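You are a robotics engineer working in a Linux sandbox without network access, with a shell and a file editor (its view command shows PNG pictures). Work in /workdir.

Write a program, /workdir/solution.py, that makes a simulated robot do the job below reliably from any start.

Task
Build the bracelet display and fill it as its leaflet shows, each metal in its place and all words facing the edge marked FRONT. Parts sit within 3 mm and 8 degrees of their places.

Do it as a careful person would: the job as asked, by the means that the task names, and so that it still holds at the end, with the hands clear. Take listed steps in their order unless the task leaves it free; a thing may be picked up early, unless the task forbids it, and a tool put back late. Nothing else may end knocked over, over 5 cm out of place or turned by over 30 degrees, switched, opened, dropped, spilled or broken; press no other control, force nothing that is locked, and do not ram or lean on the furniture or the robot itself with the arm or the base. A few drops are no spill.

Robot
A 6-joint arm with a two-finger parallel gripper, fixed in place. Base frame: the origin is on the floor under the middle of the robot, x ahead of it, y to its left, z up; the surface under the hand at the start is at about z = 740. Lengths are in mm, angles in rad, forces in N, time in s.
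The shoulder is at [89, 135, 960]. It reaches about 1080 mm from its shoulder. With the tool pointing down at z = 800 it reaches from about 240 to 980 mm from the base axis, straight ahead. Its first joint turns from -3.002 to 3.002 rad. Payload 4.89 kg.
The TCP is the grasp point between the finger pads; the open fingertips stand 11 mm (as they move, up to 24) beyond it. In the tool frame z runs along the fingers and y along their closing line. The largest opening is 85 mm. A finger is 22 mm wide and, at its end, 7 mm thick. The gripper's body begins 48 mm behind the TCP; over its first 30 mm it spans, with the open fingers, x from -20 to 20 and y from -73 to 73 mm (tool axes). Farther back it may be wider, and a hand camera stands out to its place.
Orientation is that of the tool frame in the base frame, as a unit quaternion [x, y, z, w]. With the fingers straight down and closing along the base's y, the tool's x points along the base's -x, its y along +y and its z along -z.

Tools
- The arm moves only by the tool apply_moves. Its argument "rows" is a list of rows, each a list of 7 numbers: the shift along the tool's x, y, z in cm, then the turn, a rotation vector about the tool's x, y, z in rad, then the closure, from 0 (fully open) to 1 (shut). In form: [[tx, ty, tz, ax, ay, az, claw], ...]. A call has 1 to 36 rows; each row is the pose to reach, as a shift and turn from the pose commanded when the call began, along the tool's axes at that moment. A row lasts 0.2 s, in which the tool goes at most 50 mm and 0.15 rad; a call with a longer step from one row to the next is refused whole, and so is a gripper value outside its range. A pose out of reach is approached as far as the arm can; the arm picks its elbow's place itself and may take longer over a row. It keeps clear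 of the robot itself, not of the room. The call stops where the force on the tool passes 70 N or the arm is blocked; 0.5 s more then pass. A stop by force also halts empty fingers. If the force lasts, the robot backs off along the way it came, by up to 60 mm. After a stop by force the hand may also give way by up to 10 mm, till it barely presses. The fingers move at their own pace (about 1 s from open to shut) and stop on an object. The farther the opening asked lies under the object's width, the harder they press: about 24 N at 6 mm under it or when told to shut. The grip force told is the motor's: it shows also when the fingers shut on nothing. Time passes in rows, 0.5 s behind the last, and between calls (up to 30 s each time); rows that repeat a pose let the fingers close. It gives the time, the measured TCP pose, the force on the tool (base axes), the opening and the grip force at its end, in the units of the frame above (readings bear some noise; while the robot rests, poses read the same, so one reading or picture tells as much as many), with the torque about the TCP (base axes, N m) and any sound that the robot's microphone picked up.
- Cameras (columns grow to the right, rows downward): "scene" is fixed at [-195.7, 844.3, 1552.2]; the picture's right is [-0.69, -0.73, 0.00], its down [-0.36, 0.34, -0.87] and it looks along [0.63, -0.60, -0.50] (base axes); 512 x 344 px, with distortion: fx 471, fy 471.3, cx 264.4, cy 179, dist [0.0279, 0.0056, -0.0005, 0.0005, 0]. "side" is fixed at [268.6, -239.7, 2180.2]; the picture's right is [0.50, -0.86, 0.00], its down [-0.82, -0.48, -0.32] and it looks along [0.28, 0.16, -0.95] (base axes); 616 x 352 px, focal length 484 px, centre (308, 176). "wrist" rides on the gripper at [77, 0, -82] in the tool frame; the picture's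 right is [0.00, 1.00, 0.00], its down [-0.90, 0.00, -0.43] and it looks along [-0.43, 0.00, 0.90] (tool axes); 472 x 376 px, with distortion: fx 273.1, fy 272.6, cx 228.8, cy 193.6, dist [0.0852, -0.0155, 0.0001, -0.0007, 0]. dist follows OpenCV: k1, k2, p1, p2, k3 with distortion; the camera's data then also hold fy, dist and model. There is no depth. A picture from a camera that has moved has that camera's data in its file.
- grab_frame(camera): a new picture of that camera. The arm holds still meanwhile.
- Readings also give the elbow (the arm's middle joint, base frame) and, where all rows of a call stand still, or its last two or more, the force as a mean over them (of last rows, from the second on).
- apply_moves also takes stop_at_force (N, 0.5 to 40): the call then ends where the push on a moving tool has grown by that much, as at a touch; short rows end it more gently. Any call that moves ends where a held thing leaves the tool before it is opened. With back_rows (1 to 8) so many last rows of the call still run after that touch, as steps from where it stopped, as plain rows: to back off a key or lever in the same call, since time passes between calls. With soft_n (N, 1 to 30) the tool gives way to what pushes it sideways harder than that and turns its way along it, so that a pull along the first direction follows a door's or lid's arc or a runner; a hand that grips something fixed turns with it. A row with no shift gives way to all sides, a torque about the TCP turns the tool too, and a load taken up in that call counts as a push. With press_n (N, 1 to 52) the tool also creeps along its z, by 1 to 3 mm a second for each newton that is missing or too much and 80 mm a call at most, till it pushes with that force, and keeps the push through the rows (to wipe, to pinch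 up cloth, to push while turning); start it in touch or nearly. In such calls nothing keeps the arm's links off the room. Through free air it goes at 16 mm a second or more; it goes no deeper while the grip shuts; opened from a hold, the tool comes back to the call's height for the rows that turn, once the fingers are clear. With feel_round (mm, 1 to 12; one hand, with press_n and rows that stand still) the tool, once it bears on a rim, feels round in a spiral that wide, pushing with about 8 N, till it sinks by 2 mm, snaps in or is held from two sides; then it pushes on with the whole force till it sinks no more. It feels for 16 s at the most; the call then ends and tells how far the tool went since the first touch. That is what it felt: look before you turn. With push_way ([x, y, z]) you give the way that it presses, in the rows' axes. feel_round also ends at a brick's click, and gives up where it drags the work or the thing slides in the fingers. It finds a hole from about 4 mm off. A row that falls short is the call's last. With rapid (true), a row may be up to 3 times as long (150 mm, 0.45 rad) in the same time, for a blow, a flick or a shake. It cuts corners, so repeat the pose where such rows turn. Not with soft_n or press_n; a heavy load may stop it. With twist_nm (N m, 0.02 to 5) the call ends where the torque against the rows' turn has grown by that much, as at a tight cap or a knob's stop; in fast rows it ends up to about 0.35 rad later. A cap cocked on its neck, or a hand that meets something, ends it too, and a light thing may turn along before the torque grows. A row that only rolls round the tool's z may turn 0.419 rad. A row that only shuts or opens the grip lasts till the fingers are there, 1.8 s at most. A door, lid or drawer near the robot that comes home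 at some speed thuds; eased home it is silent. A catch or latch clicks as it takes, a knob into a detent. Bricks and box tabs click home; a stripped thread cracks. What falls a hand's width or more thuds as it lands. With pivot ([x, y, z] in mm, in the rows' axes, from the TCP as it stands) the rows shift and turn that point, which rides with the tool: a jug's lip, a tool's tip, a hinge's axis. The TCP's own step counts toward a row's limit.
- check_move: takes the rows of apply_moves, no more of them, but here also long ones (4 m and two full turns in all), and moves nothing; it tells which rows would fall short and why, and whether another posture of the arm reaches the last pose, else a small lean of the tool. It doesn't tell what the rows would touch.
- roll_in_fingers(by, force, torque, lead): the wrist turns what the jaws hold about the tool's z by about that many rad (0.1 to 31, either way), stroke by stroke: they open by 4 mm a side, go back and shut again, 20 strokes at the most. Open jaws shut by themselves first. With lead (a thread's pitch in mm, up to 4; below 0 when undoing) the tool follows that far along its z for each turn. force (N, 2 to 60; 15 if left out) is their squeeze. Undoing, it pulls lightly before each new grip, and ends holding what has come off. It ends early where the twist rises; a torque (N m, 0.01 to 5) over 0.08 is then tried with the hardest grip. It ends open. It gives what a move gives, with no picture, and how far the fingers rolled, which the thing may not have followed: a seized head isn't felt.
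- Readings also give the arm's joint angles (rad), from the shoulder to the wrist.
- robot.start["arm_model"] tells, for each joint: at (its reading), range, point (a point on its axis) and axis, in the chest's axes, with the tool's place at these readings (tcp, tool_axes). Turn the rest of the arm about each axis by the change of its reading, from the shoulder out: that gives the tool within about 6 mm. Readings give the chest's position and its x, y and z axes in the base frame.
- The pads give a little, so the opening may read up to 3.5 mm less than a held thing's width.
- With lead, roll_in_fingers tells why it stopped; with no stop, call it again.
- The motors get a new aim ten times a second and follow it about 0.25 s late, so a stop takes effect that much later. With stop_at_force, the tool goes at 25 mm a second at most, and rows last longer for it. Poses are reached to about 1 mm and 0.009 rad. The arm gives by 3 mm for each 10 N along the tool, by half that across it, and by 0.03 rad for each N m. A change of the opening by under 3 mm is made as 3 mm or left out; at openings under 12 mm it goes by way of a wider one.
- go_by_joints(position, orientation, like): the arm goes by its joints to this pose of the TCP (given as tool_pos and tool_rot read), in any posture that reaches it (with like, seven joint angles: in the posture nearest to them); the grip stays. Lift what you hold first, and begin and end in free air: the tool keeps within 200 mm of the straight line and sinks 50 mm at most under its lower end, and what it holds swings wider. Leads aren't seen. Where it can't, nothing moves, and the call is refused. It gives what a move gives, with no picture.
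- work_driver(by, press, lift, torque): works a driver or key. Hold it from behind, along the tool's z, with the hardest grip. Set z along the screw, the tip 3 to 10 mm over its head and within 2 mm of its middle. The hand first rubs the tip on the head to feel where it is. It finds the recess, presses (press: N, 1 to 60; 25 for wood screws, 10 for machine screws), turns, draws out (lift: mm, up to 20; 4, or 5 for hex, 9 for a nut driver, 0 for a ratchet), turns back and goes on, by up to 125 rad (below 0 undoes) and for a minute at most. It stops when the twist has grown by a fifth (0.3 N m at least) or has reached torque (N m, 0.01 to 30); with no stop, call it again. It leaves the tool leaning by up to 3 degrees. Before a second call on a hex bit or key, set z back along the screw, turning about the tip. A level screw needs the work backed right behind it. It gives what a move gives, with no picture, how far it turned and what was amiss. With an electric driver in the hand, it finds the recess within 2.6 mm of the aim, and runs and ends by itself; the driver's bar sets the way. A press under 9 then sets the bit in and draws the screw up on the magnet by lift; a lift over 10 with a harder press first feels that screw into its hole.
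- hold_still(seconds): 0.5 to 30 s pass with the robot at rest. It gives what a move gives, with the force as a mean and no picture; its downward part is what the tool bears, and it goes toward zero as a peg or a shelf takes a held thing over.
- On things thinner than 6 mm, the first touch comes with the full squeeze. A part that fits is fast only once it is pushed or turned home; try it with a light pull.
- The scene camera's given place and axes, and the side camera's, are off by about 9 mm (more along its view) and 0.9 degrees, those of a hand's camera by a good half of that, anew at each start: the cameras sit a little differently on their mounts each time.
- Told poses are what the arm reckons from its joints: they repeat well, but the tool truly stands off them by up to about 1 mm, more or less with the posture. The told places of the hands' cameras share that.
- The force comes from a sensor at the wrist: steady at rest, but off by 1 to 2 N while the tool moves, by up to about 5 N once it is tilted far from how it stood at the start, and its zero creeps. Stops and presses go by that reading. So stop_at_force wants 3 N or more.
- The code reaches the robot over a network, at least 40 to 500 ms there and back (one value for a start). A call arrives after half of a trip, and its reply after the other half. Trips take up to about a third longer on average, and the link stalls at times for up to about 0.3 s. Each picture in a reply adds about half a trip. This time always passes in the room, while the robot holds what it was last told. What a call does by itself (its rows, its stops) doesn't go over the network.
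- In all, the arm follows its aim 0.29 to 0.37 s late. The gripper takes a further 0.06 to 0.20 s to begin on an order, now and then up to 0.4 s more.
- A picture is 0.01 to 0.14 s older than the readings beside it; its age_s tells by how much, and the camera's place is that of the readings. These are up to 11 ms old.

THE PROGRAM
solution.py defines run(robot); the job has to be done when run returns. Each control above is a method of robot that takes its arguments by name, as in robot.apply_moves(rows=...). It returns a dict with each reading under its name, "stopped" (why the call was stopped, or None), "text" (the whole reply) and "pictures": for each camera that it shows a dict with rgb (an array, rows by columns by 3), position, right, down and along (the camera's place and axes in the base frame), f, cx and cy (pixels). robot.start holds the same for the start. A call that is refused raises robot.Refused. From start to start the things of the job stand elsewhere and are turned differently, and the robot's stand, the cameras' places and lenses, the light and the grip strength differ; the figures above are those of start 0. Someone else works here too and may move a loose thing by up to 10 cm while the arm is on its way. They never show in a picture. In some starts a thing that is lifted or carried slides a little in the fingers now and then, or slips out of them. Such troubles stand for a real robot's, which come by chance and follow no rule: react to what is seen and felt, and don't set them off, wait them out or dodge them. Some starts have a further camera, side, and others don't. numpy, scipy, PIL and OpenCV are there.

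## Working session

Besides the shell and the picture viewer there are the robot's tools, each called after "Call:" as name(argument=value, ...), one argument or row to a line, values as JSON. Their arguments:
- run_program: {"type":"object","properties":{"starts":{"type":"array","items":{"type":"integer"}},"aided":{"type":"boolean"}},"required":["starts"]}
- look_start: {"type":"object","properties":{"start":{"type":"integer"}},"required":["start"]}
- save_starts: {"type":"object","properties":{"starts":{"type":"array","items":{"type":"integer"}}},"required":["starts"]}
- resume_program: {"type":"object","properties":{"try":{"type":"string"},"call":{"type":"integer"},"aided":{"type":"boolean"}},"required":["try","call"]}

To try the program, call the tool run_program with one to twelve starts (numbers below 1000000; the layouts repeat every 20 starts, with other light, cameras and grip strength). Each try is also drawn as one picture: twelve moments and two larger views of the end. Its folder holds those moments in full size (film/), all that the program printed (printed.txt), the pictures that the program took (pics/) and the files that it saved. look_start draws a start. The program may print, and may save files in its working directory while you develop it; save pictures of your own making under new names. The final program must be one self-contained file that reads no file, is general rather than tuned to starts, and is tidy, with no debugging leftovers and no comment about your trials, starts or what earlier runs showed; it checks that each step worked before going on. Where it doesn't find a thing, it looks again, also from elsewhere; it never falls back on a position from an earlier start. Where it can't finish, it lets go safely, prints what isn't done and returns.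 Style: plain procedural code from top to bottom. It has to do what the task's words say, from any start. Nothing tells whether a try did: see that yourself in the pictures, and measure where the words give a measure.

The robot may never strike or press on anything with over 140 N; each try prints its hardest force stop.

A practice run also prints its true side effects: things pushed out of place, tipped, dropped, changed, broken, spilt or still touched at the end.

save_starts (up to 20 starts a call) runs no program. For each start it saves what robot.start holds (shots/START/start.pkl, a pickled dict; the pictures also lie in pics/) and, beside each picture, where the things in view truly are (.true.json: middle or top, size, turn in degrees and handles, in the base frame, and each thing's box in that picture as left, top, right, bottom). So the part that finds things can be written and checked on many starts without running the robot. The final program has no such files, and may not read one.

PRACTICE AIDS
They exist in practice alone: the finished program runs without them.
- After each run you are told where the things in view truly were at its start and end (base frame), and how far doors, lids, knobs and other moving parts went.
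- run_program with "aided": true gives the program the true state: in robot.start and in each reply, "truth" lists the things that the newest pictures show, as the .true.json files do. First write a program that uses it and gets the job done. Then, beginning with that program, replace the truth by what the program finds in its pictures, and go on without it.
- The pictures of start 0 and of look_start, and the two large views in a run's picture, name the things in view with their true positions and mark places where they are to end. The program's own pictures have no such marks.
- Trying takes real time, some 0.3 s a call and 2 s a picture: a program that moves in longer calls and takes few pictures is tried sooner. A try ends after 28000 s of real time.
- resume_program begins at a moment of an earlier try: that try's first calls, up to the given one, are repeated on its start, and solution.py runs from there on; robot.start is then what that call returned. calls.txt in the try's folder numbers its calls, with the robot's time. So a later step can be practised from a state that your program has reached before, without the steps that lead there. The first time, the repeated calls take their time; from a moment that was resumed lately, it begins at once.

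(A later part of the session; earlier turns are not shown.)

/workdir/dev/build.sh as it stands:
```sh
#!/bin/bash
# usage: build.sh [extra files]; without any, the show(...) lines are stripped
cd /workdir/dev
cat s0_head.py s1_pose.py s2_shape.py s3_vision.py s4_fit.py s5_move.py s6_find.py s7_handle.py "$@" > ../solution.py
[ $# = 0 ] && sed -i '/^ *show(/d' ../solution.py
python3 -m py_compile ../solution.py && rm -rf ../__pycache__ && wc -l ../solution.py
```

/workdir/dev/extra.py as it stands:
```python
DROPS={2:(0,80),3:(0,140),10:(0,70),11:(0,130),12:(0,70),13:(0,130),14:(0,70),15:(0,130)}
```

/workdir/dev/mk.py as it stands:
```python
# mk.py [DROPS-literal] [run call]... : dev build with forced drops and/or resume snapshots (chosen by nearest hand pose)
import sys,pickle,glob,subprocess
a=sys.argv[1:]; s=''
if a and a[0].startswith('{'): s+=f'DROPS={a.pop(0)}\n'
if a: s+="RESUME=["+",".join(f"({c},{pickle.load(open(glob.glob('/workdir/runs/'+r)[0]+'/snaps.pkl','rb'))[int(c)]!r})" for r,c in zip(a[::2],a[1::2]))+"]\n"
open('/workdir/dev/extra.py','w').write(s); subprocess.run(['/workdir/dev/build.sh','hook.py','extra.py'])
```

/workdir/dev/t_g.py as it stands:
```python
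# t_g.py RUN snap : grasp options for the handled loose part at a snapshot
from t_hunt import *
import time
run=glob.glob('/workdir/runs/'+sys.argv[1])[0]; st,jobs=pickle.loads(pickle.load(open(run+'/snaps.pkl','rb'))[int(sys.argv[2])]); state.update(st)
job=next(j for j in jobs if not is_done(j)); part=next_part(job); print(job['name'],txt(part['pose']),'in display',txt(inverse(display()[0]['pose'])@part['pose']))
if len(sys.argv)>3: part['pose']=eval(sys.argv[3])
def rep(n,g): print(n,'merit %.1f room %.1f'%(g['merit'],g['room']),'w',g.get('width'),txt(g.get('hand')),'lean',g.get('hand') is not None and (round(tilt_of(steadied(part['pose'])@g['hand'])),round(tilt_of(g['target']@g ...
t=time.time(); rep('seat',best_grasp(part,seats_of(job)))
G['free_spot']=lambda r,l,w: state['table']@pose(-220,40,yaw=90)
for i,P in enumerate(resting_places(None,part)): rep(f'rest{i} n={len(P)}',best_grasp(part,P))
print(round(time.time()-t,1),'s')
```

```bash
cd /workdir/dev; sed -n 60,130p /workdir/runs/022_start12/dbg.txt; python3 t_g.py 022_start12 238
```

```text
[46]   hold 0.30 54.0 -0.0 -0.1 -0.0 | 0.1 -0.0 -0.0
[46] TEST drop step 30 d d -0.2 0.1 29.6 | -0.1 -0.1 -0.1
[46] snap 207
[50]   display 0.74 d -0.1 -0.5 -0.5 | 0.0 0.0 -0.0
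[50]   refit former 0.85 d -0.3 1.2 1.1 | -0.7 0.2 -0.2
[50]   refit former 0.81 d -0.4 0.8 0.2 | -0.1 0.0 -0.0
[50]   refit former 0.84 d -0.2 0.9 0.2 | -1.4 -0.0 0.0
[50]   refit former 0.59 d 1.0 -2.8 -1.1 | -2.5 2.0 -3.9
[50]   refit cuff 0.70 d -0.7 0.3 0.0 | 0.4 -0.0 0.0
[50]   refit cuff 0.55 d 0.7 -0.6 0.0 | 0.6 0.0 0.0
[50]   refit cuff 0.55 d 0.4 -0.9 -0.1 | -0.5 0.0 -0.0
[50]   refit cuff 0.51 d 0.4 -0.8 -0.0 | -0.7 -0.0 -0.0
[50]   refit cuff 0.60 d -1.2 -0.0 1.2 | -2.3 1.1 2.5
[50] hunt 0.56 454.2 323.2 749.2 | 144.0 0.2 -20.2
[50]   truth near [453. 321. 757.]: {'centre': [453.0, 321.0, 758.0], 'yaw': 144.0, 'tilt': 21}
[54]   display 0.72 d -0.1 0.1 0.2 | -0.0 -0.0 -0.0
[54]   refit side 0.73 d 0.0 0.1 -0.0 | 0.1 0.0 -0.0
[54]   final left side True d -0.3 0.1 -0.4 | -0.0 -0.0 -0.1
[54]   refit side 0.66 d -0.2 -0.2 0.3 | 0.2 -0.1 0.0
[54]   final right side True d -0.4 0.2 0.1 | 0.1 -0.1 -0.0
[54] snap 238
[54] == lower step 454.2 323.2 749.2 | 144.0 0.2 -20.2
[56]   display 0.56 d 0.3 0.4 -0.1 | 0.0 0.0 -0.0
[58]   refit step 0.55 d 0.3 0.2 -0.5 | -0.1 -0.6 -0.9
[58]   grasp merit -107.1 room -2.4 w 54 0.0 0.0 23.4 | 0.0 0.0 0.0
[62]   refit step 0.60 d -0.4 -0.2 0.5 | 0.2 0.5 -0.4
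[62]   metals br[ 0.41 -0.77] co[ 0.93 -0.39] br[ 0.5  -1.12] al[-0.    0.03] al[-0.    0.09] co[ 1.05 -0.46]
[62] snap 268
[62] == lower step 454.3 323.1 749.2 | 144.1 0.1 -21.4
[67]   refit step 0.59 d 0.1 0.0 -0.0 | 0.0 0.0 0.2
[67]   metals br[ 0.41 -0.76] co[ 0.94 -0.4 ] br[ 0.51 -1.13] al[-0.01  0.04] al[-0.   0.1] co[ 1.06 -0.47]
[67] snap 285
[67] == lower step 454.3 323.1 749.2 | 144.1 0.1 -21.2
[72]   refit step 0.60 d 0.1 0.0 -0.0 | 0.0 0.1 0.0
[72]   metals br[ 0.41 -0.76] co[ 0.95 -0.4 ] br[ 0.51 -1.12] al[-0.01  0.05] al[-0.   0.1] co[ 1.07 -0.48]
[72] snap 302
[72] == lower step 454.2 323.2 749.1 | 144.1 0.2 -21.2
[77]   refit step 0.60 d -0.1 0.1 0.1 | -0.0 -0.0 0.2
[77]   metals br[ 0.41 -0.77] co[ 0.96 -0.41] br[ 0.51 -1.13] al[-0.01  0.05] al[-0.   0.1] co[ 1.08 -0.49]
[77] snap 319
[77] == lower step 454.2 323.1 749.2 | 144.1 0.2 -21.0
[82]   refit step 0.60 d 0.0 -0.1 -0.1 | -0.0 0.0 -0.2
[82]   metals br[ 0.41 -0.75] co[ 0.96 -0.4 ] br[ 0.51 -1.12] al[-0.01  0.06] al[-0.   0.1] co[ 1.08 -0.48]
[82] snap 336
[82] == lower step 454.2 323.2 749.2 | 144.1 0.2 -21.1
[87]   refit step 0.60 d 0.0 -0.0 -0.0 | 0.0 0.0 0.1
[87]   metals br[ 0.42 -0.75] co[ 0.96 -0.39] br[ 0.51 -1.12] al[-0.01  0.06] al[-0.   0.1] co[ 1.08 -0.48]
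[87] snap 353
[87] == lower step 454.2 323.2 749.2 | 144.1 0.2 -21.0
[92]   refit step 0.58 d 0.1 0.1 0.1 | -0.0 -0.0 0.2
[92]   metals br[ 0.42 -0.75] co[ 0.96 -0.4 ] br[ 0.51 -1.12] al[-0.02  0.06] al[-0.   0.1] co[ 1.08 -0.48]
[92] snap 370
[92] == lower step 454.1 323.2 749.2 | 144.1 0.2 -20.8
[97]   refit step 0.59 d -0.2 -0.1 0.0 | -0.0 -0.1 -0.6
[97]   metals br[ 0.42 -0.74] co[ 0.96 -0.39] br[ 0.52 -1.11] al[-0.02  0.06] al[-0.    0.11] co[ 1.08 -0.47]
[97] snap 387
[97] == lower step 454.3 323.2 749.3 | 144.1 0.1 -21.4
[102]   refit step 0.58 d 0.1 0.3 0.2 | -0.0 0.1 0.6
[102]   metals br[ 0.42 -0.75] co[ 0.97 -0.4 ] br[ 0.52 -1.12] al[-0.02  0.07] al[-0.    0.11] co[ 1.09 -0.48]
[102] snap 404
[102] == lower step 454.0 323.0 749.3 | 144.1 0.1 -20.8
[107]   refit step 0.59 d -0.2 -0.1 -0.2 | 0.0 0.1 -0.1
[107]   metals br[ 0.42 -0.74] co[ 0.96 -0.4 ] br[ 0.52 -1.12] al[-0.02  0.07] al[-0.    0.11] co[ 1.09 -0.48]
[107] snap 421
[107] == lower step 454.3 323.0 749.2 | 144.1 0.2 -20.9
[112]   refit step 0.60 d 0.1 0.0 -0.0 | -0.0 -0.2 -0.3
[112]   metals br[ 0.42 -0.74] co[ 0.97 -0.4 ] br[ 0.52 -1.12] al[-0.02  0.07] al[-0.    0.11] co[ 1.09 -0.48]
Not done: lower step; upper step; left former of the lower step; middle former of the lower step; right former of the lower step; left former of the upper step; middle former of the upper step; right former of the upper step; aluminium cuff on the left former of the lower step; aluminium cuff on the middle former of the upper step; brass cuff on the middle former of the lower step; brass cuff on the right former of the upper step; copper cuff on the right former of the lower step; copper cuff on the left former of the upper step; sign
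cpu 171
lower step 454.2 323.2 749.2 | 144.0 0.2 -20.2 in display 1.7 -117.3 9.5 | 179.9 0.2 -20.2
seat merit -3.5 room 1.1 w 54 0.0 0.0 23.4 | 0.0 0.0 0.0 lean (20, 0)
rest0 n=2 merit -3.5 room 1.1 w 54 0.0 0.0 23.4 | 0.0 0.0 0.0 lean (20, 0)
rest1 n=2 merit -120.0 room -3.1 w 54 2.5 0.0 23.2 | 0.0 7.5 0.0 lean (22, 61)
rest2 n=4 merit -120.0 room -3.1 w 54 2.5 0.0 23.2 | 0.0 7.5 0.0 lean (22, 61)
3.0 s
```

```bash
cd /workdir/dev; python3 mk.py 022_start9 276 022_start11 260 022_start12 238 022_start16 226
```

```text
1789 ../solution.py
```

Call:
resume_program(
  try="022_start9",
  call=276,
  aided=true,
)

```text
start 9: the program ran to its end; ended at 5308 s after 2176 calls; force stops 0; side effects: none; picture: runs/023_start9/film.png
truly, at the start (base frame, mm): display plinth middle [522.0, 498.0, 749.0], turned -52.0 degrees; stepped side middle [354.0, 796.0, 815.0], turned 53.0 degrees; cuff former middle [707.0, 375.0, 761.0], turned -45.0 degrees; aluminium wide cuff middle [583.0, 145.0, 747.0], turned -103.0 degrees; stepped side middle [380.0, 829.0, 815.0], turned 53.0 degrees; cuff former middle [771.0, 311.0, 761.0], turned -45.0 degrees; brass wide cuff middle [670.0, 211.0, 755.0], turned -45.0 degrees; cuff former middle [849.0, 232.0, 761.0], turned -112.0 degrees; cuff former middle [943.0, 305.0, 758.0], turned 132.0 degrees; display step middle [286.0, 707.0, 766.0], turned -37.0 degrees; cuff former middle [757.0, 424.0, 761.0], turned -45.0 degrees; copper wide cuff middle [783.0, 196.0, 755.0], turned -45.0 degrees; display step middle [238.0, 643.0, 766.0], turned -37.0 degrees; cuff former middle [855.0, 354.0, 761.0], turned -105.0 degrees; aluminium wide cuff middle [656.0, 324.0, 755.0], turned -45.0 degrees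; brass wide cuff middle [720.0, 260.0, 755.0], turned -45.0 degrees
truly, at the end (base frame, mm): display plinth middle [522.0, 498.0, 749.0], turned -52.0 degrees; stepped side middle [592.0, 410.0, 809.0], turned -52.0 degrees; cuff former middle [539.0, 512.0, 842.0], turned 129.0 degrees; aluminium wide cuff middle [538.0, 512.0, 836.0], turned -53.0 degrees; stepped side middle [452.0, 587.0, 809.0], turned -52.0 degrees; cuff former middle [477.0, 462.0, 806.0], turned 129.0 degrees; brass wide cuff middle [580.0, 457.0, 836.0], turned -50.0 degrees; cuff former middle [435.0, 515.0, 806.0], turned -52.0 degrees; cuff former middle [582.0, 459.0, 842.0], turned -50.0 degrees; display step middle [540.0, 512.0, 828.0], turned 128.0 degrees; cuff former middle [519.0, 409.0, 806.0], turned 128.0 degrees; copper wide cuff middle [518.0, 408.0, 800.0], turned -55.0 degrees; display step middle [477.0, 462.0, 792.0], turned -52.0 degrees; cuff former middle [497.0, 566.0, 842.0], turned -53.0 degrees; aluminium wide cuff middle [433.0, 514.0, 800.0], turned -51.0 degrees; brass wide cuff middle [475.0, 462.0, 800.0], turned -52.0 degrees
The step slipped out of the fingers.
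The step slipped out of the fingers.
The former slipped out of the fingers.
The cuff slipped out of the fingers.
left ['copper cuff on the left former of the upper step']
cpu 1339
```

Call:
resume_program(
  try="022_start11",
  call=260,
  aided=true,
)

```text
start 11: the program ran to its end; ended at 1192 s after 394 calls; force stops 0; side effects: none; picture: runs/024_start11/film.png
truly, at the start (base frame, mm): display plinth middle [575.0, 361.0, 749.0], turned 43.0 degrees; stepped side middle [406.0, 675.0, 815.0], turned 45.0 degrees; cuff former middle [721.0, 294.0, 761.0], turned -11.0 degrees; aluminium wide cuff middle [638.0, 34.0, 747.0], turned 25.0 degrees; stepped side middle [436.0, 705.0, 815.0], turned 45.0 degrees; cuff former middle [806.0, 205.0, 761.0], turned -45.0 degrees; brass wide cuff middle [706.0, 104.0, 755.0], turned -45.0 degrees; cuff former middle [870.0, 141.0, 761.0], turned -45.0 degrees; cuff former middle [928.0, 220.0, 761.0], turned -112.0 degrees; display step middle [327.0, 596.0, 766.0], turned -45.0 degrees; cuff former middle [795.0, 346.0, 761.0], turned 137.0 degrees; copper wide cuff middle [847.0, 66.0, 755.0], turned -114.0 degrees; display step middle [270.0, 539.0, 766.0], turned -45.0 degrees; cuff former middle [871.0, 274.0, 761.0], turned -75.0 degrees; aluminium wide cuff middle [639.0, 210.0, 755.0], turned 121.0 degrees; brass wide cuff middle [738.0, 151.0, 755.0], turned 135.0 degrees
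truly, at the end (base frame, mm): display plinth middle [575.0, 361.0, 749.0], turned 43.0 degrees; stepped side middle [658.0, 438.0, 809.0], turned 43.0 degrees; cuff former middle [750.0, 271.0, 761.0], turned 2.0 degrees; aluminium wide cuff middle [638.0, 34.0, 747.0], turned 25.0 degrees; stepped side middle [492.0, 284.0, 809.0], turned 43.0 degrees; cuff former middle [806.0, 205.0, 761.0], turned -45.0 degrees; brass wide cuff middle [706.0, 104.0, 755.0], turned -45.0 degrees; cuff former middle [870.0, 141.0, 761.0], turned -45.0 degrees; cuff former middle [928.0, 220.0, 761.0], turned -112.0 degrees; display step middle [236.0, 505.0, 758.0], turned -45.0 degrees; cuff former middle [795.0, 346.0, 761.0], turned 137.0 degrees; copper wide cuff middle [847.0, 66.0, 755.0], turned -114.0 degrees; display step middle [614.0, 319.0, 792.0], turned -137.0 degrees; cuff former middle [871.0, 274.0, 761.0], turned -75.0 degrees; aluminium wide cuff middle [643.0, 209.0, 755.0], turned 133.0 degrees; brass wide cuff middle [738.0, 151.0, 755.0], turned 135.0 degrees
The step slipped out of the fingers.
left ['upper step']
cpu 161
```

```bash
cd /workdir/dev; ls /workdir/runs | tail -4; N=70 python3 rep.py '023*' '024*'
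```

```text
022_start16
022_start9
023_start9
024_start11
023_start9 left ['copper cuff on the left former of cpu 1339 | max mm 1.6 deg 3.8 | retries {'lower': 6, 'left f lower': 2, 'middle f upper': 2, 'aluminium cuff middle f upper': 5, 'copper cuff right f lower': 2, 'copper cuff left f upper': 12}
     12 lower: hold 0.07 54.2 0.0 0.3 0.0 | -0.1 0.0 0.0
     13 lower: hold 0.09 54.2 -0.0 0.2 0.0 | -0.1 0.0 0.0
     14 lower: hold 0.23 54.2 4.5 0.5 -1.7 | -0.2 -0.0 0.0
     14 lower: down 0 0 True slide -3.0 d 5.8 0.2 3.8 | 0.2 -0.0 0.3
     15 lower: hold 0.24 54.2 4.5 0.5 -1.9 | -0.2 -0.0 0.0
     16 lower: hold 0.24 54.2 1.6 -0.1 -10.2 | -0.2 -0.0 0.0
     16 lower: down 0 0 True slide 7.5 d 5.2 -0.6 -4.2 | 0.3 0.0 -0.0
     25 lower: hold 0.07 54.2 0.0 -0.2 0.0 | 0.0 0.0 -0.0
     26 lower: hold 0.07 54.2 0.0 -0.0 -0.0 | 0.0 0.0 -0.0
     26 lower: STOP travel<carry<carry<lower stopped in row 5: the held thing left the tool; the commanded pose is
      lower: The step slipped out of the fingers.
     30 lower: hunt 0.55 355.0 312.7 756.3 | -46.8 0.2 179.9
     30 lower: truth near [355. 313. 748.]: {'centre': [355.0, 313.0, 749.0], 'yaw': -47.0, 'tilt': 180}
     41 lower: STOP lay_flat<put_down<turn_over<place_part stopped in row 10: the held thing left the tool; the commanded pose is
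      lower: The step slipped out of the fingers.
     45 lower: hunt 0.53 344.0 503.6 758.9 | 124.6 -5.6 179.1
     45 lower: truth near [344. 504. 751.]: {'centre': [344.0, 504.0, 759.0], 'yaw': 125.0, 'tilt': 5}
     90 left f lower: STOP travel<carry<carry<lower stopped in row 17: the held thing left the tool; the commanded pose is
      left f lower: The former slipped out of the fingers.
     94 left f lower: display 0.06 d -0.5 0.3 0.0 | -0.0 -0.0 -0.0
     94 left f lower: hunt 0.85 667.8 93.8 740.1 | 140.7 -0.5 -0.4
     94 left f lower: truth near [668.  94. 753.]: {'centre': [668.0, 94.0, 753.0], 'yaw': -39.0, 'tilt': 0}
     147 middle f upper: missed: opening 3.5 for 40.2, None d 0.5 0.7 0.2 | -0.3 0.0 -0.2
     255 copper cuff right f lower: down 0 0 True slide 0.0 d -0.2 -0.3 10.4 | -0.0 0.1 0.1
     257 copper cuff right f lower: placed False d -0.1 -0.1 10.6 | 0.4 -0.0 0.1
     271 copper cuff left f upper: hold 0.60 51.5 0.1 -0.5 -6.9 | -0.4 -10.7 -0.3
     272 copper cuff left f upper: hold 0.57 51.5 -0.1 -0.5 -6.6 | -1.3 -9.8 0.0
     272 copper cuff left f upper: down 0 0 True slide 6.8 d -2.6 0.5 18.5 | 0.4 -0.3 0.2
     273 copper cuff left f upper: hold 0.26 49.5 0.9 0.2 -15.1 | 3.4 0.0 -0.3
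     273 copper cuff left f upper: down 0 0 True slide 15.1 d 0.5 0.3 10.3 | 0.3 -0.1 0.2
     276 copper cuff left f upper: hold 0.24 49.5 0.9 0.1 -15.0 | 2.0 0.0 -0.2
     276 copper cuff left f upper: down 0 0 True slide 15.0 d -0.3 0.5 10.1 | -0.2 -0.3 -0.2
     277 copper cuff left f upper: hold 0.23 49.5 1.1 -0.1 -19.0 | -0.9 -0.0 -0.2
     277 copper cuff left f upper: down 1.2 0 True slide 19.0 d 1.8 0.5 6.4 | 0.1 0.2 -0.2
     278 copper cuff left f upper: hold 0.26 49.5 0.8 -0.1 -14.9 | 2.5 0.0 -0.6
     278 copper cuff left f upper: down -1.2 0 True slide 14.9 d -1.2 0.5 10.4 | -0.3 -0.1 -0.2
     279 copper cuff left f upper: hold 0.23 49.5 1.0 -0.1 -18.7 | -1.3 -0.0 -0.1
     279 copper cuff left f upper: down 0 1.1 True slide 18.7 d -0.2 0.7 6.2 | 0.0 -0.0 -0.0
     280 copper cuff left f upper: hold 0.26 49.5 0.7 -0.0 -14.8 | 2.3 0.0 -0.5
     280 copper cuff left f upper: down 0 -1.1 True slide 14.8 d -0.2 -1.4 12.4 | 0.3 0.1 0.0
     281 copper cuff left f upper: hold 0.25 49.5 1.1 0.2 -15.3 | 1.6 0.0 -0.1
     281 copper cuff left f upper: down 2.4 0 True slide 15.3 d 3.1 0.5 10.3 | 0.1 0.3 -0.2
     282 copper cuff left f upper: hold 0.23 49.5 0.7 0.0 -14.6 | 2.0 0.0 -0.2
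     282 copper cuff left f upper: down -2.4 0 True slide 14.6 d -2.5 0.5 11.6 | 0.0 -0.0 0.3
     283 copper cuff left f upper: hold 0.24 49.5 0.7 0.1 -14.6 | 1.1 0.0 -0.2
     283 copper cuff left f upper: down 0 2.2 True slide 14.6 d -0.0 1.7 10.8 | -0.0 -0.2 -0.2
     284 copper cuff left f upper: hold 0.24 49.5 0.4 0.1 -14.2 | 1.4 -0.0 0.1
     284 copper cuff left f upper: down 0 -2.2 True slide 14.2 d -0.1 -1.5 13.5 | -0.2 -0.2 -0.1
     285 copper cuff left f upper: hold 0.26 49.5 1.5 0.2 -15.7 | -0.7 -0.0 0.0
     285 copper cuff left f upper: down 0 0 True slide 15.7 d -0.4 0.4 10.6 | -0.2 -0.1 0.1
     286 copper cuff left f upper: STOP travel<carry<carry<lower stopped in row 7: the held thing left the tool; the commanded pose is
      copper cuff left f upper: The cuff slipped out of the fingers.
     290 copper cuff left f upper: hunt 0.42 699.1 575.2 781.9 | 45.7 20.1 -90.8
     294 copper cuff left f upper: hunt 0.42 699.1 575.2 781.9 | 45.7 20.1 -90.8
     298 copper cuff left f upper: hunt 0.43 353.1 98.9 804.7 | 133.7 -16.9 -88.1
     298 copper cuff left f upper: truth near [348.  94. 805.]: {'centre': [518.0, 408.0, 800.0], 'yaw': -55.0, 'tilt': 0}
     309 copper cuff left f upper: hunt 0.31 543.7 421.9 787.0 | 118.0 15.3 55.2
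     313 copper cuff left f upper: hunt 0.46 307.5 213.0 778.0 | -134.9 20.5 -91.1
     313 copper cuff left f upper: truth near [313. 208. 778.]: {'centre': [518.0, 408.0, 800.0], 'yaw': -55.0, 'tilt': 0}
     324 copper cuff left f upper: hunt 0.38 544.8 423.6 784.0 | 136.8 -13.9 55.4
     328 copper cuff left f upper: hunt 0.38 544.8 423.6 784.0 | 136.8 -13.9 55.4
     332 copper cuff left f upper: hunt 0.39 334.3 116.9 818.3 | 134.6 -9.5 -90.3
     336 copper cuff left f upper: hunt 0.66 564.9 572.8 873.9 | 118.7 4.9 56.8
     336 copper cuff left f upper: truth near [570. 576. 878.]: {'centre': [538.0, 512.0, 836.0], 'yaw': -53.0, 'tilt': 0}
     347 copper cuff left f upper: hunt 0.42 543.7 426.3 783.0 | 134.3 -10.4 55.9
     351 copper cuff left f upper: hunt 0.42 543.7 426.3 783.0 | 134.3 -10.4 55.9
     355 copper cuff left f upper: hunt 0.44 367.6 82.8 769.6 | 133.5 -16.1 -88.1
     355 copper cuff left f upper: truth near [362.  78. 770.]: {'centre': [518.0, 408.0, 800.0], 'yaw': -55.0, 'tilt': 0}
     366 copper cuff left f upper: hunt 0.38 543.0 425.2 784.6 | 133.9 -10.4 55.7
     370 copper cuff left f upper: hunt 0.39 369.9 337.0 878.5 | -106.5 2.8 11.1
024_start11 left ['upper step'] cpu 161 | max mm 0.2 deg 0.2 | retries {'lower': 2, 'upper': 12}
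     29 upper: STOP travel<carry<carry<lower stopped in row 10: the held thing left the tool; the commanded pose is
      upper: The step slipped out of the fingers.
     33 upper: hunt 0.36 237.7 507.0 749.9 | 135.6 -0.7 -19.0
     37 upper: hunt 0.36 237.7 507.0 749.9 | 135.6 -0.7 -19.0
     41 upper: hunt 0.43 237.7 507.7 750.0 | 135.3 0.2 -23.9
     45 upper: hunt 0.61 211.7 496.8 781.0 | 135.5 -0.0 107.2
     45 upper: truth near [217. 502. 779.]: {'centre': [236.0, 505.0, 758.0], 'yaw': -45.0, 'tilt': 22}
```

```bash
cd /workdir/dev; cat ov.py; cat t_hunt.py; grep -n "" /workdir/runs/023_start9/dbg.txt | sed -n '/\[25[2-7]\]/p;/\[26[0-9]\]/p;/\[27[0-3]\]/p' | cut -c1-150
```

```text
# usage: ov.py run idx,idx,.. [scale] [cols] [n=no overlay]   (state taken from the NEXT look unless index ends with '!')
from dbg import *
G=source('s0_head','s1_pose','s2_shape','s3_vision','s4_fit'); globals().update({k:v for k,v in G.items() if not k.startswith('__')})
run=glob.glob('/workdir/runs/'+sys.argv[1]+'*')[0]; L=views_of(G,run,[int(a.split(':')[0]) for a in sys.argv[2].split(',')] if len(sys.argv)>2 else [])
if len(sys.argv)<3:
    print(' | '.join(f"{e['i']} n{e['n']} {e['by']}" for e in L)); sys.exit()
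sc=float(sys.argv[3]) if len(sys.argv)>3 else 1.5; cols=int(sys.argv[4]) if len(sys.argv)>4 else 2; ims=[]
for a in sys.argv[2].split(','):
    i=int(a.split(':')[0]); j=int(a.split(':')[1]) if ':' in a else i
    v=L[i]; st=L[j]['state']; state['mount']=st['mount']; items=[]
    for p in st['parts']:
        if p['kind'] not in SHAPES: continue
        items.append((SHAPES[p['kind']], v['tool']@np.diag([-1.,1,-1,1])@st['in_hand'] if p is st['held'] else p['pose']))
    v['held']=[]
    if len(sys.argv)>5: items=[]
    v['rgb']=np.uint8(255*(v['rgb']/255.)**0.75)
    im=overlay(G,v,items,sc); cv2.putText(im,f"{i} {v['by']}",(5,im.shape[0]-8),0,.5,(0,255,255)); ims.append(im)
grid(ims,cols,'../pics/a.png')
# t_hunt.py RUN [k] : replays the k-th hunt of a run
from dbg import *
import time
G=source('s0_head','s1_pose','s2_shape','s3_vision','s4_fit','s5_move','s6_find','s7_handle'); G['show']=lambda *a:None
globals().update({k:v for k,v in G.items() if not k.startswith('__')})
def txt(T): return 'None' if T is None else '%.1f %.1f %.1f | %.1f %.1f %.1f'%(*T[:3,3],*Rotation.from_matrix(T[:3,:3]).as_euler('ZYX',degrees=True))
def cases(run):
    run=glob.glob('/workdir/runs/'+run)[0]; L=views_of(G,run); S=pickle.load(open(run+'/snaps.pkl','rb'))
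    for n,s in S.items():
        st,jobs=pickle.loads(s); f=[p for p in st['parts'] if p['fallen']]
        if not f: continue
        V=[e for e in L if e['n']>n][:4]
        if len(V)<4: continue
        state.clear(); state.update(st); part=f[0]; part.setdefault('last_held',part['pose']); state['parts']=all_but(part); follow_display(V)
        if part['kind'] in INSIDE and 'colour' not in part: part['colour']=np.median(colours_at(L[9:18],part['home'],INSIDE[part['kind']]),axis=0)
        key={'cuff':'wide cuff'}.get(part['kind'],part['kind'])
        known=[middle_of(p['kind'],p['pose']) for p in parts_of(part['kind'])]
        tr=[x for x in (V[-1]['truth'] or []) if key in x['name'] and not (key=='step' and 'stepped' in x['name']) and min([np.linalg.norm(k-x['centre']) for k in known]+[99])>15]
        yield n,part,V,[(x['centre'],x['yaw'],x['tilt']) for x in tr]
if __name__=='__main__':
  for r in sys.argv[1:]:
    for n,part,V,tr in cases(r):
        t=time.time(); T,s=fallen_pose(part,V); print(r,n,V[0]['i'],part['kind'],'%.2f'%s,txt(T),'mid',T is not None and middle_of(part['kind'],T).round(),'truth',tr,'%.0fs'%(time.time()-t))
346:[252]   hold 0.59 56.2 0.5 0.4 0.0 | 0.4 -0.0 0.4
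347:[253]   hold 0.60 56.2 -0.0 0.0 -0.0 | 0.3 -0.0 0.1
348:[254]   hold 0.74 56.2 -0.0 0.1 -0.0 | -0.5 -0.0 -0.2
349:[255]   hold 0.75 56.2 -0.0 0.1 -0.0 | -0.5 -0.0 -0.2
350:[255]   down 0 0 True slide 0.0 d -0.2 -0.3 10.4 | -0.0 0.1 0.1
351:[257]   display 0.72 d -0.2 0.4 -0.1 | -0.0 0.0 0.0
352:[257]   refit cuff 0.17 d -0.3 0.2 -0.0 | -0.2 -0.0 -0.0
353:[257]   placed False d -0.1 -0.1 10.6 | 0.4 -0.0 0.1
354:[261]   refit cuff 0.64 d 0.5 -0.1 0.1 | 0.2 -0.0 0.0
355:[261]   refit cuff 0.36 d 0.1 0.7 -7.0 | -1.6 0.0 -0.1
356:[261]   metals co[ 0.95 -0.53] br[ 0.53 -1.31] al[0.02 0.08] co[ 1.08 -0.6 ] br[ 0.53 -1.23] al[-0.08  0.02]
357:[261] snap 1449
358:[261] == copper cuff on the right former of the lower step 519.6 408.8 796.5 | -52.9 -0.0 -0.0
359:[263]   display 0.68 d 0.1 -0.5 0.0 | 0.0 -0.0 0.0
360:[263]   refit cuff 0.57 d 0.0 -0.2 -2.8 | -2.3 1.0 -2.0
361:[263]   placed True d -0.1 0.9 0.7 | -3.6 1.0 -2.0
362:[263] snap 1456
363:[263] == copper cuff on the left former of the upper step 487.6 282.3 740.0 | -106.8 -0.0 0.0
364:[265]   display 0.55 d -0.3 -0.1 0.0 | -0.1 -0.0 0.0
365:[265]   refit former 0.61 d -0.1 0.2 -0.0 | -0.6 0.0 0.0
366:[267]   refit cuff 0.66 d -0.3 0.3 0.0 | 0.3 -0.0 0.0
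367:[267]   grasp merit 3.5 room 7.0 w 55 0.0 0.0 22.6 | 132.0 0.0 0.0
368:[268]   refit cuff 0.69 d 0.0 -0.0 0.0 | 0.2 0.0 0.0
369:[269]   hold 0.60 55.4 -0.1 0.9 0.6 | -0.1 -0.0 -0.3
370:[270]   hold 0.70 55.4 0.3 0.2 -0.4 | 0.3 -0.0 0.7
371:[271]   hold 0.60 51.5 0.1 -0.5 -6.9 | -0.4 -10.7 -0.3
372:[272]   hold 0.57 51.5 -0.1 -0.5 -6.6 | -1.3 -9.8 0.0
373:[272]   down 0 0 True slide 6.8 d -2.6 0.5 18.5 | 0.4 -0.3 0.2
374:[273]   hold 0.26 49.5 0.9 0.2 -15.1 | 3.4 0.0 -0.3
375:[273]   down 0 0 True slide 15.1 d 0.5 0.3 10.3 | 0.3 -0.1 0.2
```

```bash
cd /workdir/dev; python3 ov.py 023_start9 270:271,271:272,272:273,273:274 1.6 2
```

```text
(no output)
```

View /workdir/pics/a.png

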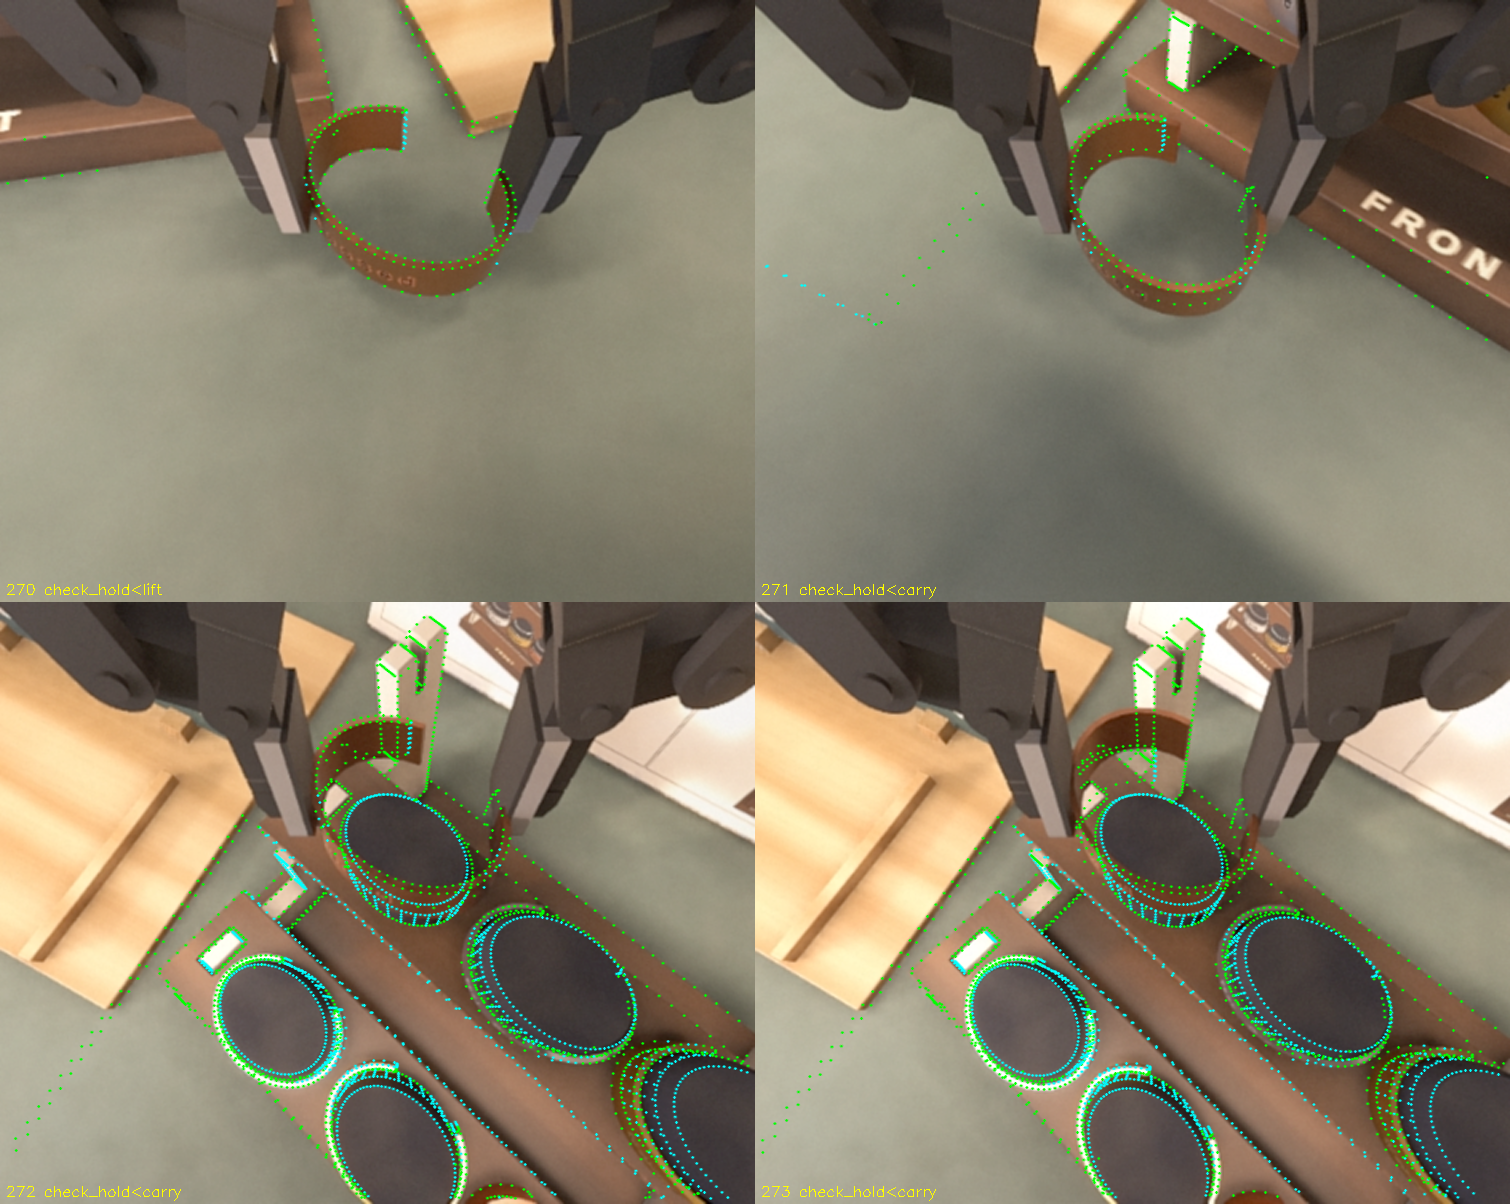

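```bash
cd /workdir/dev; python3 ov.py 023_start9 286,287:291,288:291,289:291,290:291,291 1.1 3; grep -n "\[28[6-9]\]\|\[290\]" /workdir/runs/023_start9/dbg.txt | cut -c1-150; grep -n "left the tool\|the held thing" /workdir/runs/023_start9/trace.txt | cut -c1-220
```

```text
398:[286] STOP travel<carry<carry<lower stopped in row 7: the held thing left the tool; the commanded pose is 
400:[286] snap 1634
401:[290]   display 0.66 d 0.0 0.5 -0.2 | 0.1 -0.0 0.0
402:[290] hunt 0.42 699.1 575.2 781.9 | 45.7 20.1 -90.8
120:396 travel<carry<carry<lower 30  808.1 [362.9, 313.8, 816.7] [-1.7, -1.1, -1.6] 14.0 1.1 stopped in row 5: the held thing left the tool; th 
187:463 lay_flat<put_down<turn_over<place_part 36 25 936.2 [352.5, 441.3, 852.0] [0.3, 0.9, 0.9] 19.1 1.4 stopped in row 10: the held thing left the tool; t 
412:688 travel<carry<carry<lower 17  1305.7 [658.0, 83.2, 803.2] [-0.2, -0.4, -0.5] 11.3 1.0 stopped in row 17: the held thing left the tool; t 
1358:1634 travel<carry<carry<lower 11  2948.5 [369.3, 338.5, 917.8] [-0.9, -0.8, 0.7] 2.7 1.2 stopped in row 7: the held thing left the tool; th 
```

View /workdir/pics/a.png

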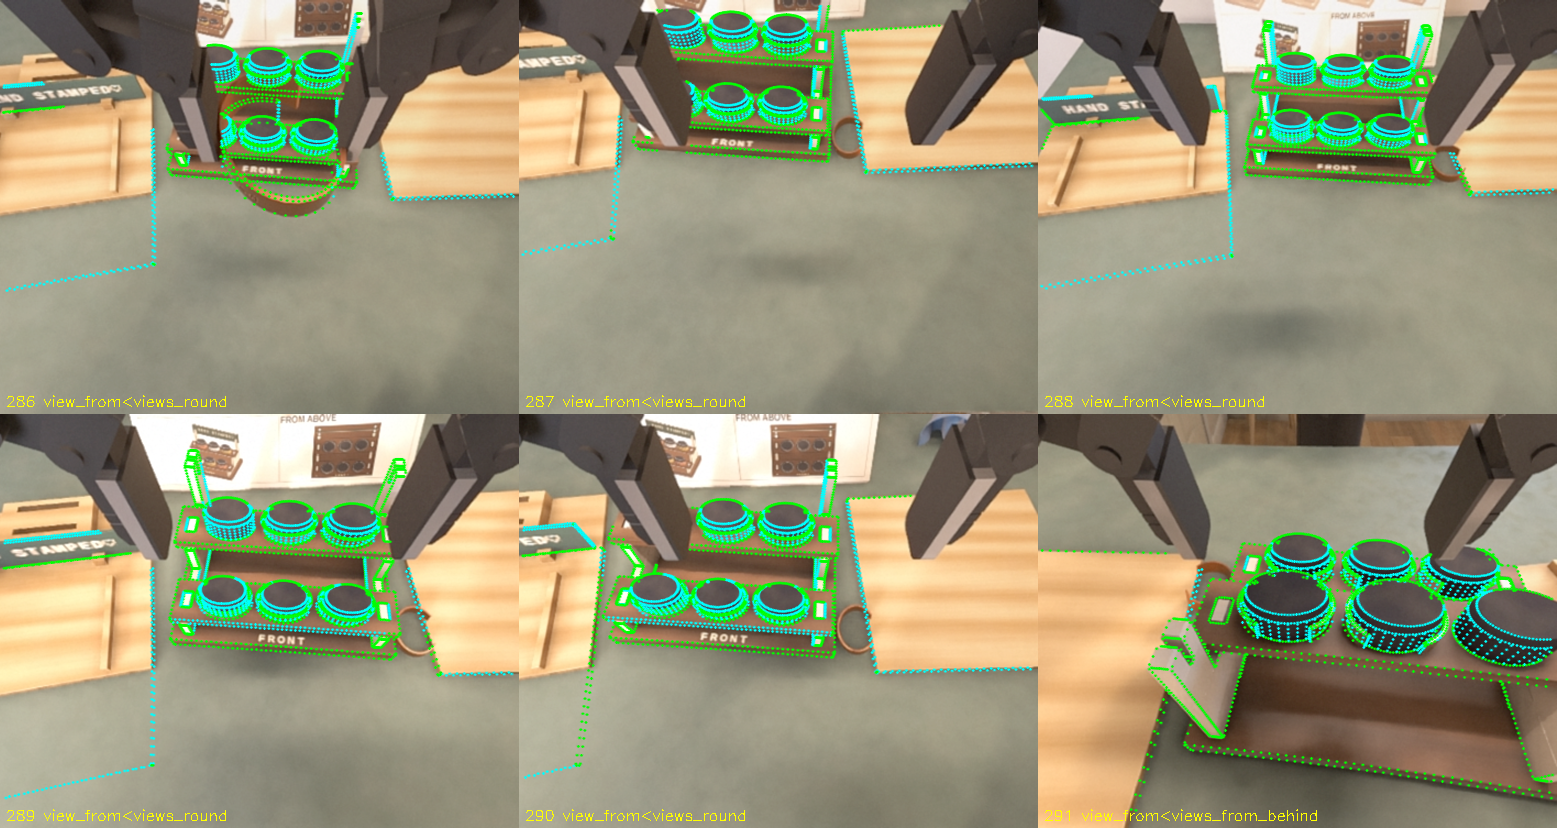

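```bash
cd /workdir/dev; sed -n '/left the tool/,$p' /workdir/runs/024_start11/dbg.txt | grep -v metals | head -50 | cut -c1-150; python3 ov.py 024_start11 30:34,32:34,42:46,43:46,44:46,45:46 1.1 3
```

```text
[29] STOP travel<carry<carry<lower stopped in row 10: the held thing left the tool; the commanded pose is
The step slipped out of the fingers.
[29] snap 402
[33]   display 0.73 d -0.3 -0.5 0.1 | 0.2 0.0 -0.0
[33]   refit tray 0.62 d 0.0 -0.1 0.0 | -0.1 0.0 -0.0
[33]   refit sign 0.65 d 0.2 0.4 -0.2 | -0.0 -0.0 -0.0
[33]   way up 19 0.48
[33] hunt 0.36 237.7 507.0 749.9 | 135.6 -0.7 -19.0
[37]   display 0.64 d -0.1 0.4 -0.2 | -0.1 0.0 0.0
[37]   refit former 0.74 d -0.0 0.3 -1.1 | -0.8 -0.8 -0.7
[37]   refit former 0.80 d 0.2 3.1 0.0 | 0.3 -0.0 0.0
[37]   refit former 0.75 d 1.4 1.8 -0.1 | 0.6 -0.0 0.0
[37]   refit former 0.83 d 0.1 0.3 -1.0 | -0.3 -0.7 0.1
[37]   refit former 0.77 d 2.2 0.7 -0.0 | -0.5 -0.0 -0.0
[37]   refit former 0.23 d 1.9 -2.2 0.1 | 8.5 -0.0 -0.0
[37]   refit cuff 0.55 d -0.5 1.7 -0.0 | -1.2 0.0 0.0
[37]   refit cuff 0.64 d -0.3 -1.1 -0.1 | -1.8 0.0 -0.0
[37]   refit cuff 0.63 d -0.7 -0.9 -0.0 | 1.0 0.0 0.0
[37]   refit cuff 0.65 d 0.6 0.3 -0.0 | 0.8 -0.0 -0.0
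[37]   refit cuff 0.52 d -1.6 -0.3 0.0 | -1.5 0.0 -0.0
[37]   refit cuff 0.61 d -0.1 -0.4 -0.4 | -0.2 2.0 -0.7
[37] hunt 0.36 237.7 507.0 749.9 | 135.6 -0.7 -19.0
[41]   display 0.74 d 0.3 -0.2 0.0 | -0.1 -0.0 -0.0
[41]   refit tray 0.57 d 0.0 0.1 0.0 | 0.1 0.0 0.0
[41]   refit sign 0.65 d 0.1 0.3 0.0 | 0.1 0.0 0.0
[41]   way up 24 0.44
[41] hunt 0.43 237.7 507.7 750.0 | 135.3 0.2 -23.9
[45]   display 0.83 d -0.1 0.5 0.1 | 0.2 0.0 -0.0
[45]   way up 107 0.15
[45] hunt 0.61 211.7 496.8 781.0 | 135.5 -0.0 107.2
[45]   truth near [217. 502. 779.]: {'centre': [236.0, 505.0, 758.0], 'yaw': -45.0, 'tilt': 22}
[49]   display 0.67 d 0.0 -0.1 -0.2 | -0.2 -0.0 0.0
[49]   refit step 0.53 d 0.1 0.2 0.1 | 0.0 -0.0 0.0
[49]   final lower step True d 0.2 0.1 -0.0 | 0.2 -0.0 0.1
[49] snap 467
[49] == upper step 211.7 496.8 781.0 | 135.5 -0.0 107.2
[54]   refit step 0.33 d 0.3 -5.1 5.0 | -0.1 -0.2 -4.2
[54]   refit sign 0.70 d -0.0 -0.0 -0.0 | 0.0 -0.0 -0.0
[54] snap 484
[54] == upper step 213.8 499.3 774.6 | 135.4 0.1 103.0
[59]   refit step 0.32 d 0.3 -0.3 0.2 | -0.0 -0.0 -0.1
[59]   refit sign 0.69 d -0.2 0.2 -0.0 | 0.0 -0.0 -0.0
[59] snap 499
[59] == upper step 213.7 499.6 774.3 | 135.4 0.2 102.9
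[64]   refit step 0.33 d -0.3 -0.3 0.1 | 0.0 0.0 0.0
[64]   refit sign 0.74 d 0.0 0.7 -1.4 | 0.1 0.1 -0.7
[64] snap 516
[64] == upper step 213.9 499.4 773.9 | 135.4 0.2 103.0
[69]   refit step 0.33 d 0.3 0.1 -0.1 | 0.0 0.0 -0.6
[69]   refit sign 0.73 d 0.1 0.1 0.1 | -0.0 0.0 -0.0
```

View /workdir/pics/a.png

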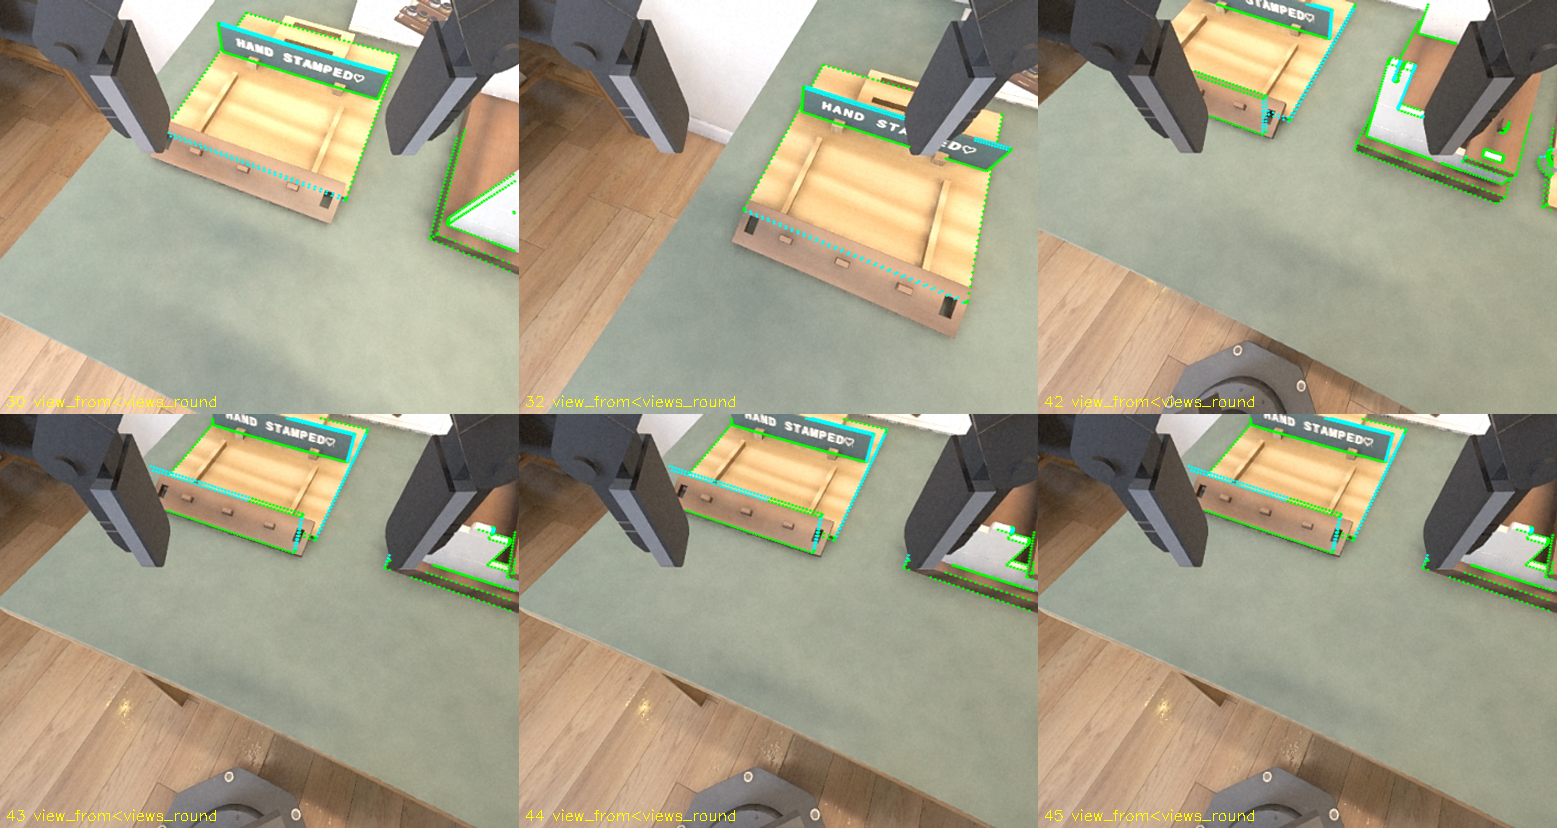

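```bash
cd /workdir/dev; cat dbg.py; nproc; grep -c "hunt" /workdir/runs/*/dbg.txt | grep -v ":0"; grep -A14 "^4[34][0-9] look 42" /workdir/runs/024_start11/trace.txt | cut -c1-260
```

```text
import pickle,sys,json,glob,os
import numpy as np,cv2
np.set_printoptions(precision=2,suppress=True,linewidth=170)
def overlay(G,view,items,sc=2,grip=False,miss=False,rot=True):
    im=cv2.resize(view['rgb'][:,:,::-1].copy(),None,fx=sc,fy=sc,interpolation=cv2.INTER_CUBIC)
    for i,(sh,T) in enumerate(items):
        rows,px,n,w=G['visible_edges'](view,sh,T,[x for j,x in enumerate(items) if j!=i])
        for p,ww in zip(px,w): cv2.circle(im,tuple(int(v) for v in np.round(((p+.5)*sc-.5)*8)),6,(0,255,0) if ww>.5 else (255,255,0),-1,cv2.LINE_AA,3)
    if grip:
        for b in G['gripper_boxes'](view['opening']):
            c=np.array([[b[i,0],b[j,1],b[k,2]] for i in (0,1) for j in (0,1) for k in (0,1)])
            p=G['project'](view,G['transform'](view['tool'],c))[0]
            cv2.polylines(im,[cv2.convexHull(np.int32((p+.5)*sc))],True,(0,0,255),1)
    return im[::-1,::-1].copy() if rot else im
def grid(ims,cols,f):
    ims=list(ims); h=max(i.shape[0] for i in ims); w=max(i.shape[1] for i in ims)
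    ims=[cv2.copyMakeBorder(i,0,h-i.shape[0],0,w-i.shape[1],0) for i in ims]
    while len(ims)%cols: ims.append(np.zeros_like(ims[0]))
    cv2.imwrite(f,np.vstack([np.hstack(ims[i:i+cols]) for i in range(0,len(ims),cols)]))
def source(*names):
    G={}
    for n in names: exec(compile(open(f'/workdir/dev/{n}.py').read(),n,'exec'),G)
    return G
def views_of(G,run,only=None):
    L=sum((pickle.load(open(f,'rb')) for f in sorted(glob.glob(f'{run}/log*.pkl'))),[])
    for e in L:
        if only is not None and e['i'] not in only: continue
        e['image']=cv2.GaussianBlur(400*(np.asarray(e['rgb'],np.float32)/255)**2.2,(0,0),0.6)
        e.setdefault('held',[]); e['interest']=np.ones(e['image'].shape[:2],np.float32)
        if int(os.path.basename(run.rstrip('/'))[:3])<=8: e['centre']=e['centre']-.5
    return L
def survey_run(s): return sorted(glob.glob(f'/workdir/runs/00[678]_start{s}'))[0]
def truth_of(s):
    return json.load(open(f'/workdir/shots/{s}/pics/000_scene.true.json'))['things']
2
/workdir/runs/015_start2/dbg.txt:1
/workdir/runs/015_start9/dbg.txt:1
/workdir/runs/016_start0/dbg.txt:1
/workdir/runs/016_start5/dbg.txt:1
/workdir/runs/016_start7/dbg.txt:1
/workdir/runs/017_start0/dbg.txt:7
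/workdir/runs/017_start7/dbg.txt:4
/workdir/runs/018_start0/dbg.txt:2
/workdir/runs/019_start10/dbg.txt:3
/workdir/runs/019_start7/dbg.txt:3
/workdir/runs/020_start21/dbg.txt:2
/workdir/runs/020_start23/dbg.txt:3
/workdir/runs/020_start24/dbg.txt:1
/workdir/runs/020_start28/dbg.txt:2
/workdir/runs/021_start0/dbg.txt:8
/workdir/runs/021_start3/dbg.txt:15
/workdir/runs/021_start5/dbg.txt:7
/workdir/runs/021_start6/dbg.txt:3
/workdir/runs/022_start11/dbg.txt:4
/workdir/runs/022_start12/dbg.txt:1
/workdir/runs/022_start16/dbg.txt:1
/workdir/runs/022_start9/dbg.txt:4
/workdir/runs/023_start9/dbg.txt:41
/workdir/runs/024_start11/dbg.txt:4
444 look 42
445 move<travel<view_from<views_round 21  900.8 [192.7, 226.5, 1006.4] [0.9, -0.4, 0.3] 85.3 0.0  
446 look 43
447 move<travel<view_from<views_round 24  902.2 [192.7, 226.6, 1006.4] [1.0, -0.3, 0.0] 85.3 0.1  
448 look 44
449 move<travel<view_from<views_round 22  903.5 [192.7, 226.6, 1006.4] [1.1, -0.4, 0.3] 85.3 0.1  
450 look 45
451 grip<inspect<build<build 1  934.6 [192.7, 226.6, 1006.4] [0.9, -0.4, 0.2] 85.3 0.0  
452 move<travel<view_from<views_round 1  935.6 [192.7, 226.6, 1006.4] [1.1, -0.7, 0.3] 85.3 0.1  
453 travel<view_from<views_round<inspect 21  940.5 [622.6, 319.7, 945.2] [1.1, -0.1, 0.1] 85.3 0.1  
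454 move<travel<view_from<views_round 1  941.4 [622.6, 319.9, 942.3] [0.6, -0.4, 0.3] 85.3 0.0  
455 look 46
456 move<travel<view_from<views_round 1  942.5 [622.7, 319.8, 942.4] [1.0, -0.4, 0.4] 85.3 0.1  
457 travel<view_from<views_round<inspect 6  944.4 [510.3, 320.8, 942.7] [1.7, 0.1, -0.6] 85.3 0.1  
458 move<travel<view_from<views_round 1  945.3 [510.5, 320.8, 934.1] [1.4, -0.2, -0.1] 85.3 0.2  
```

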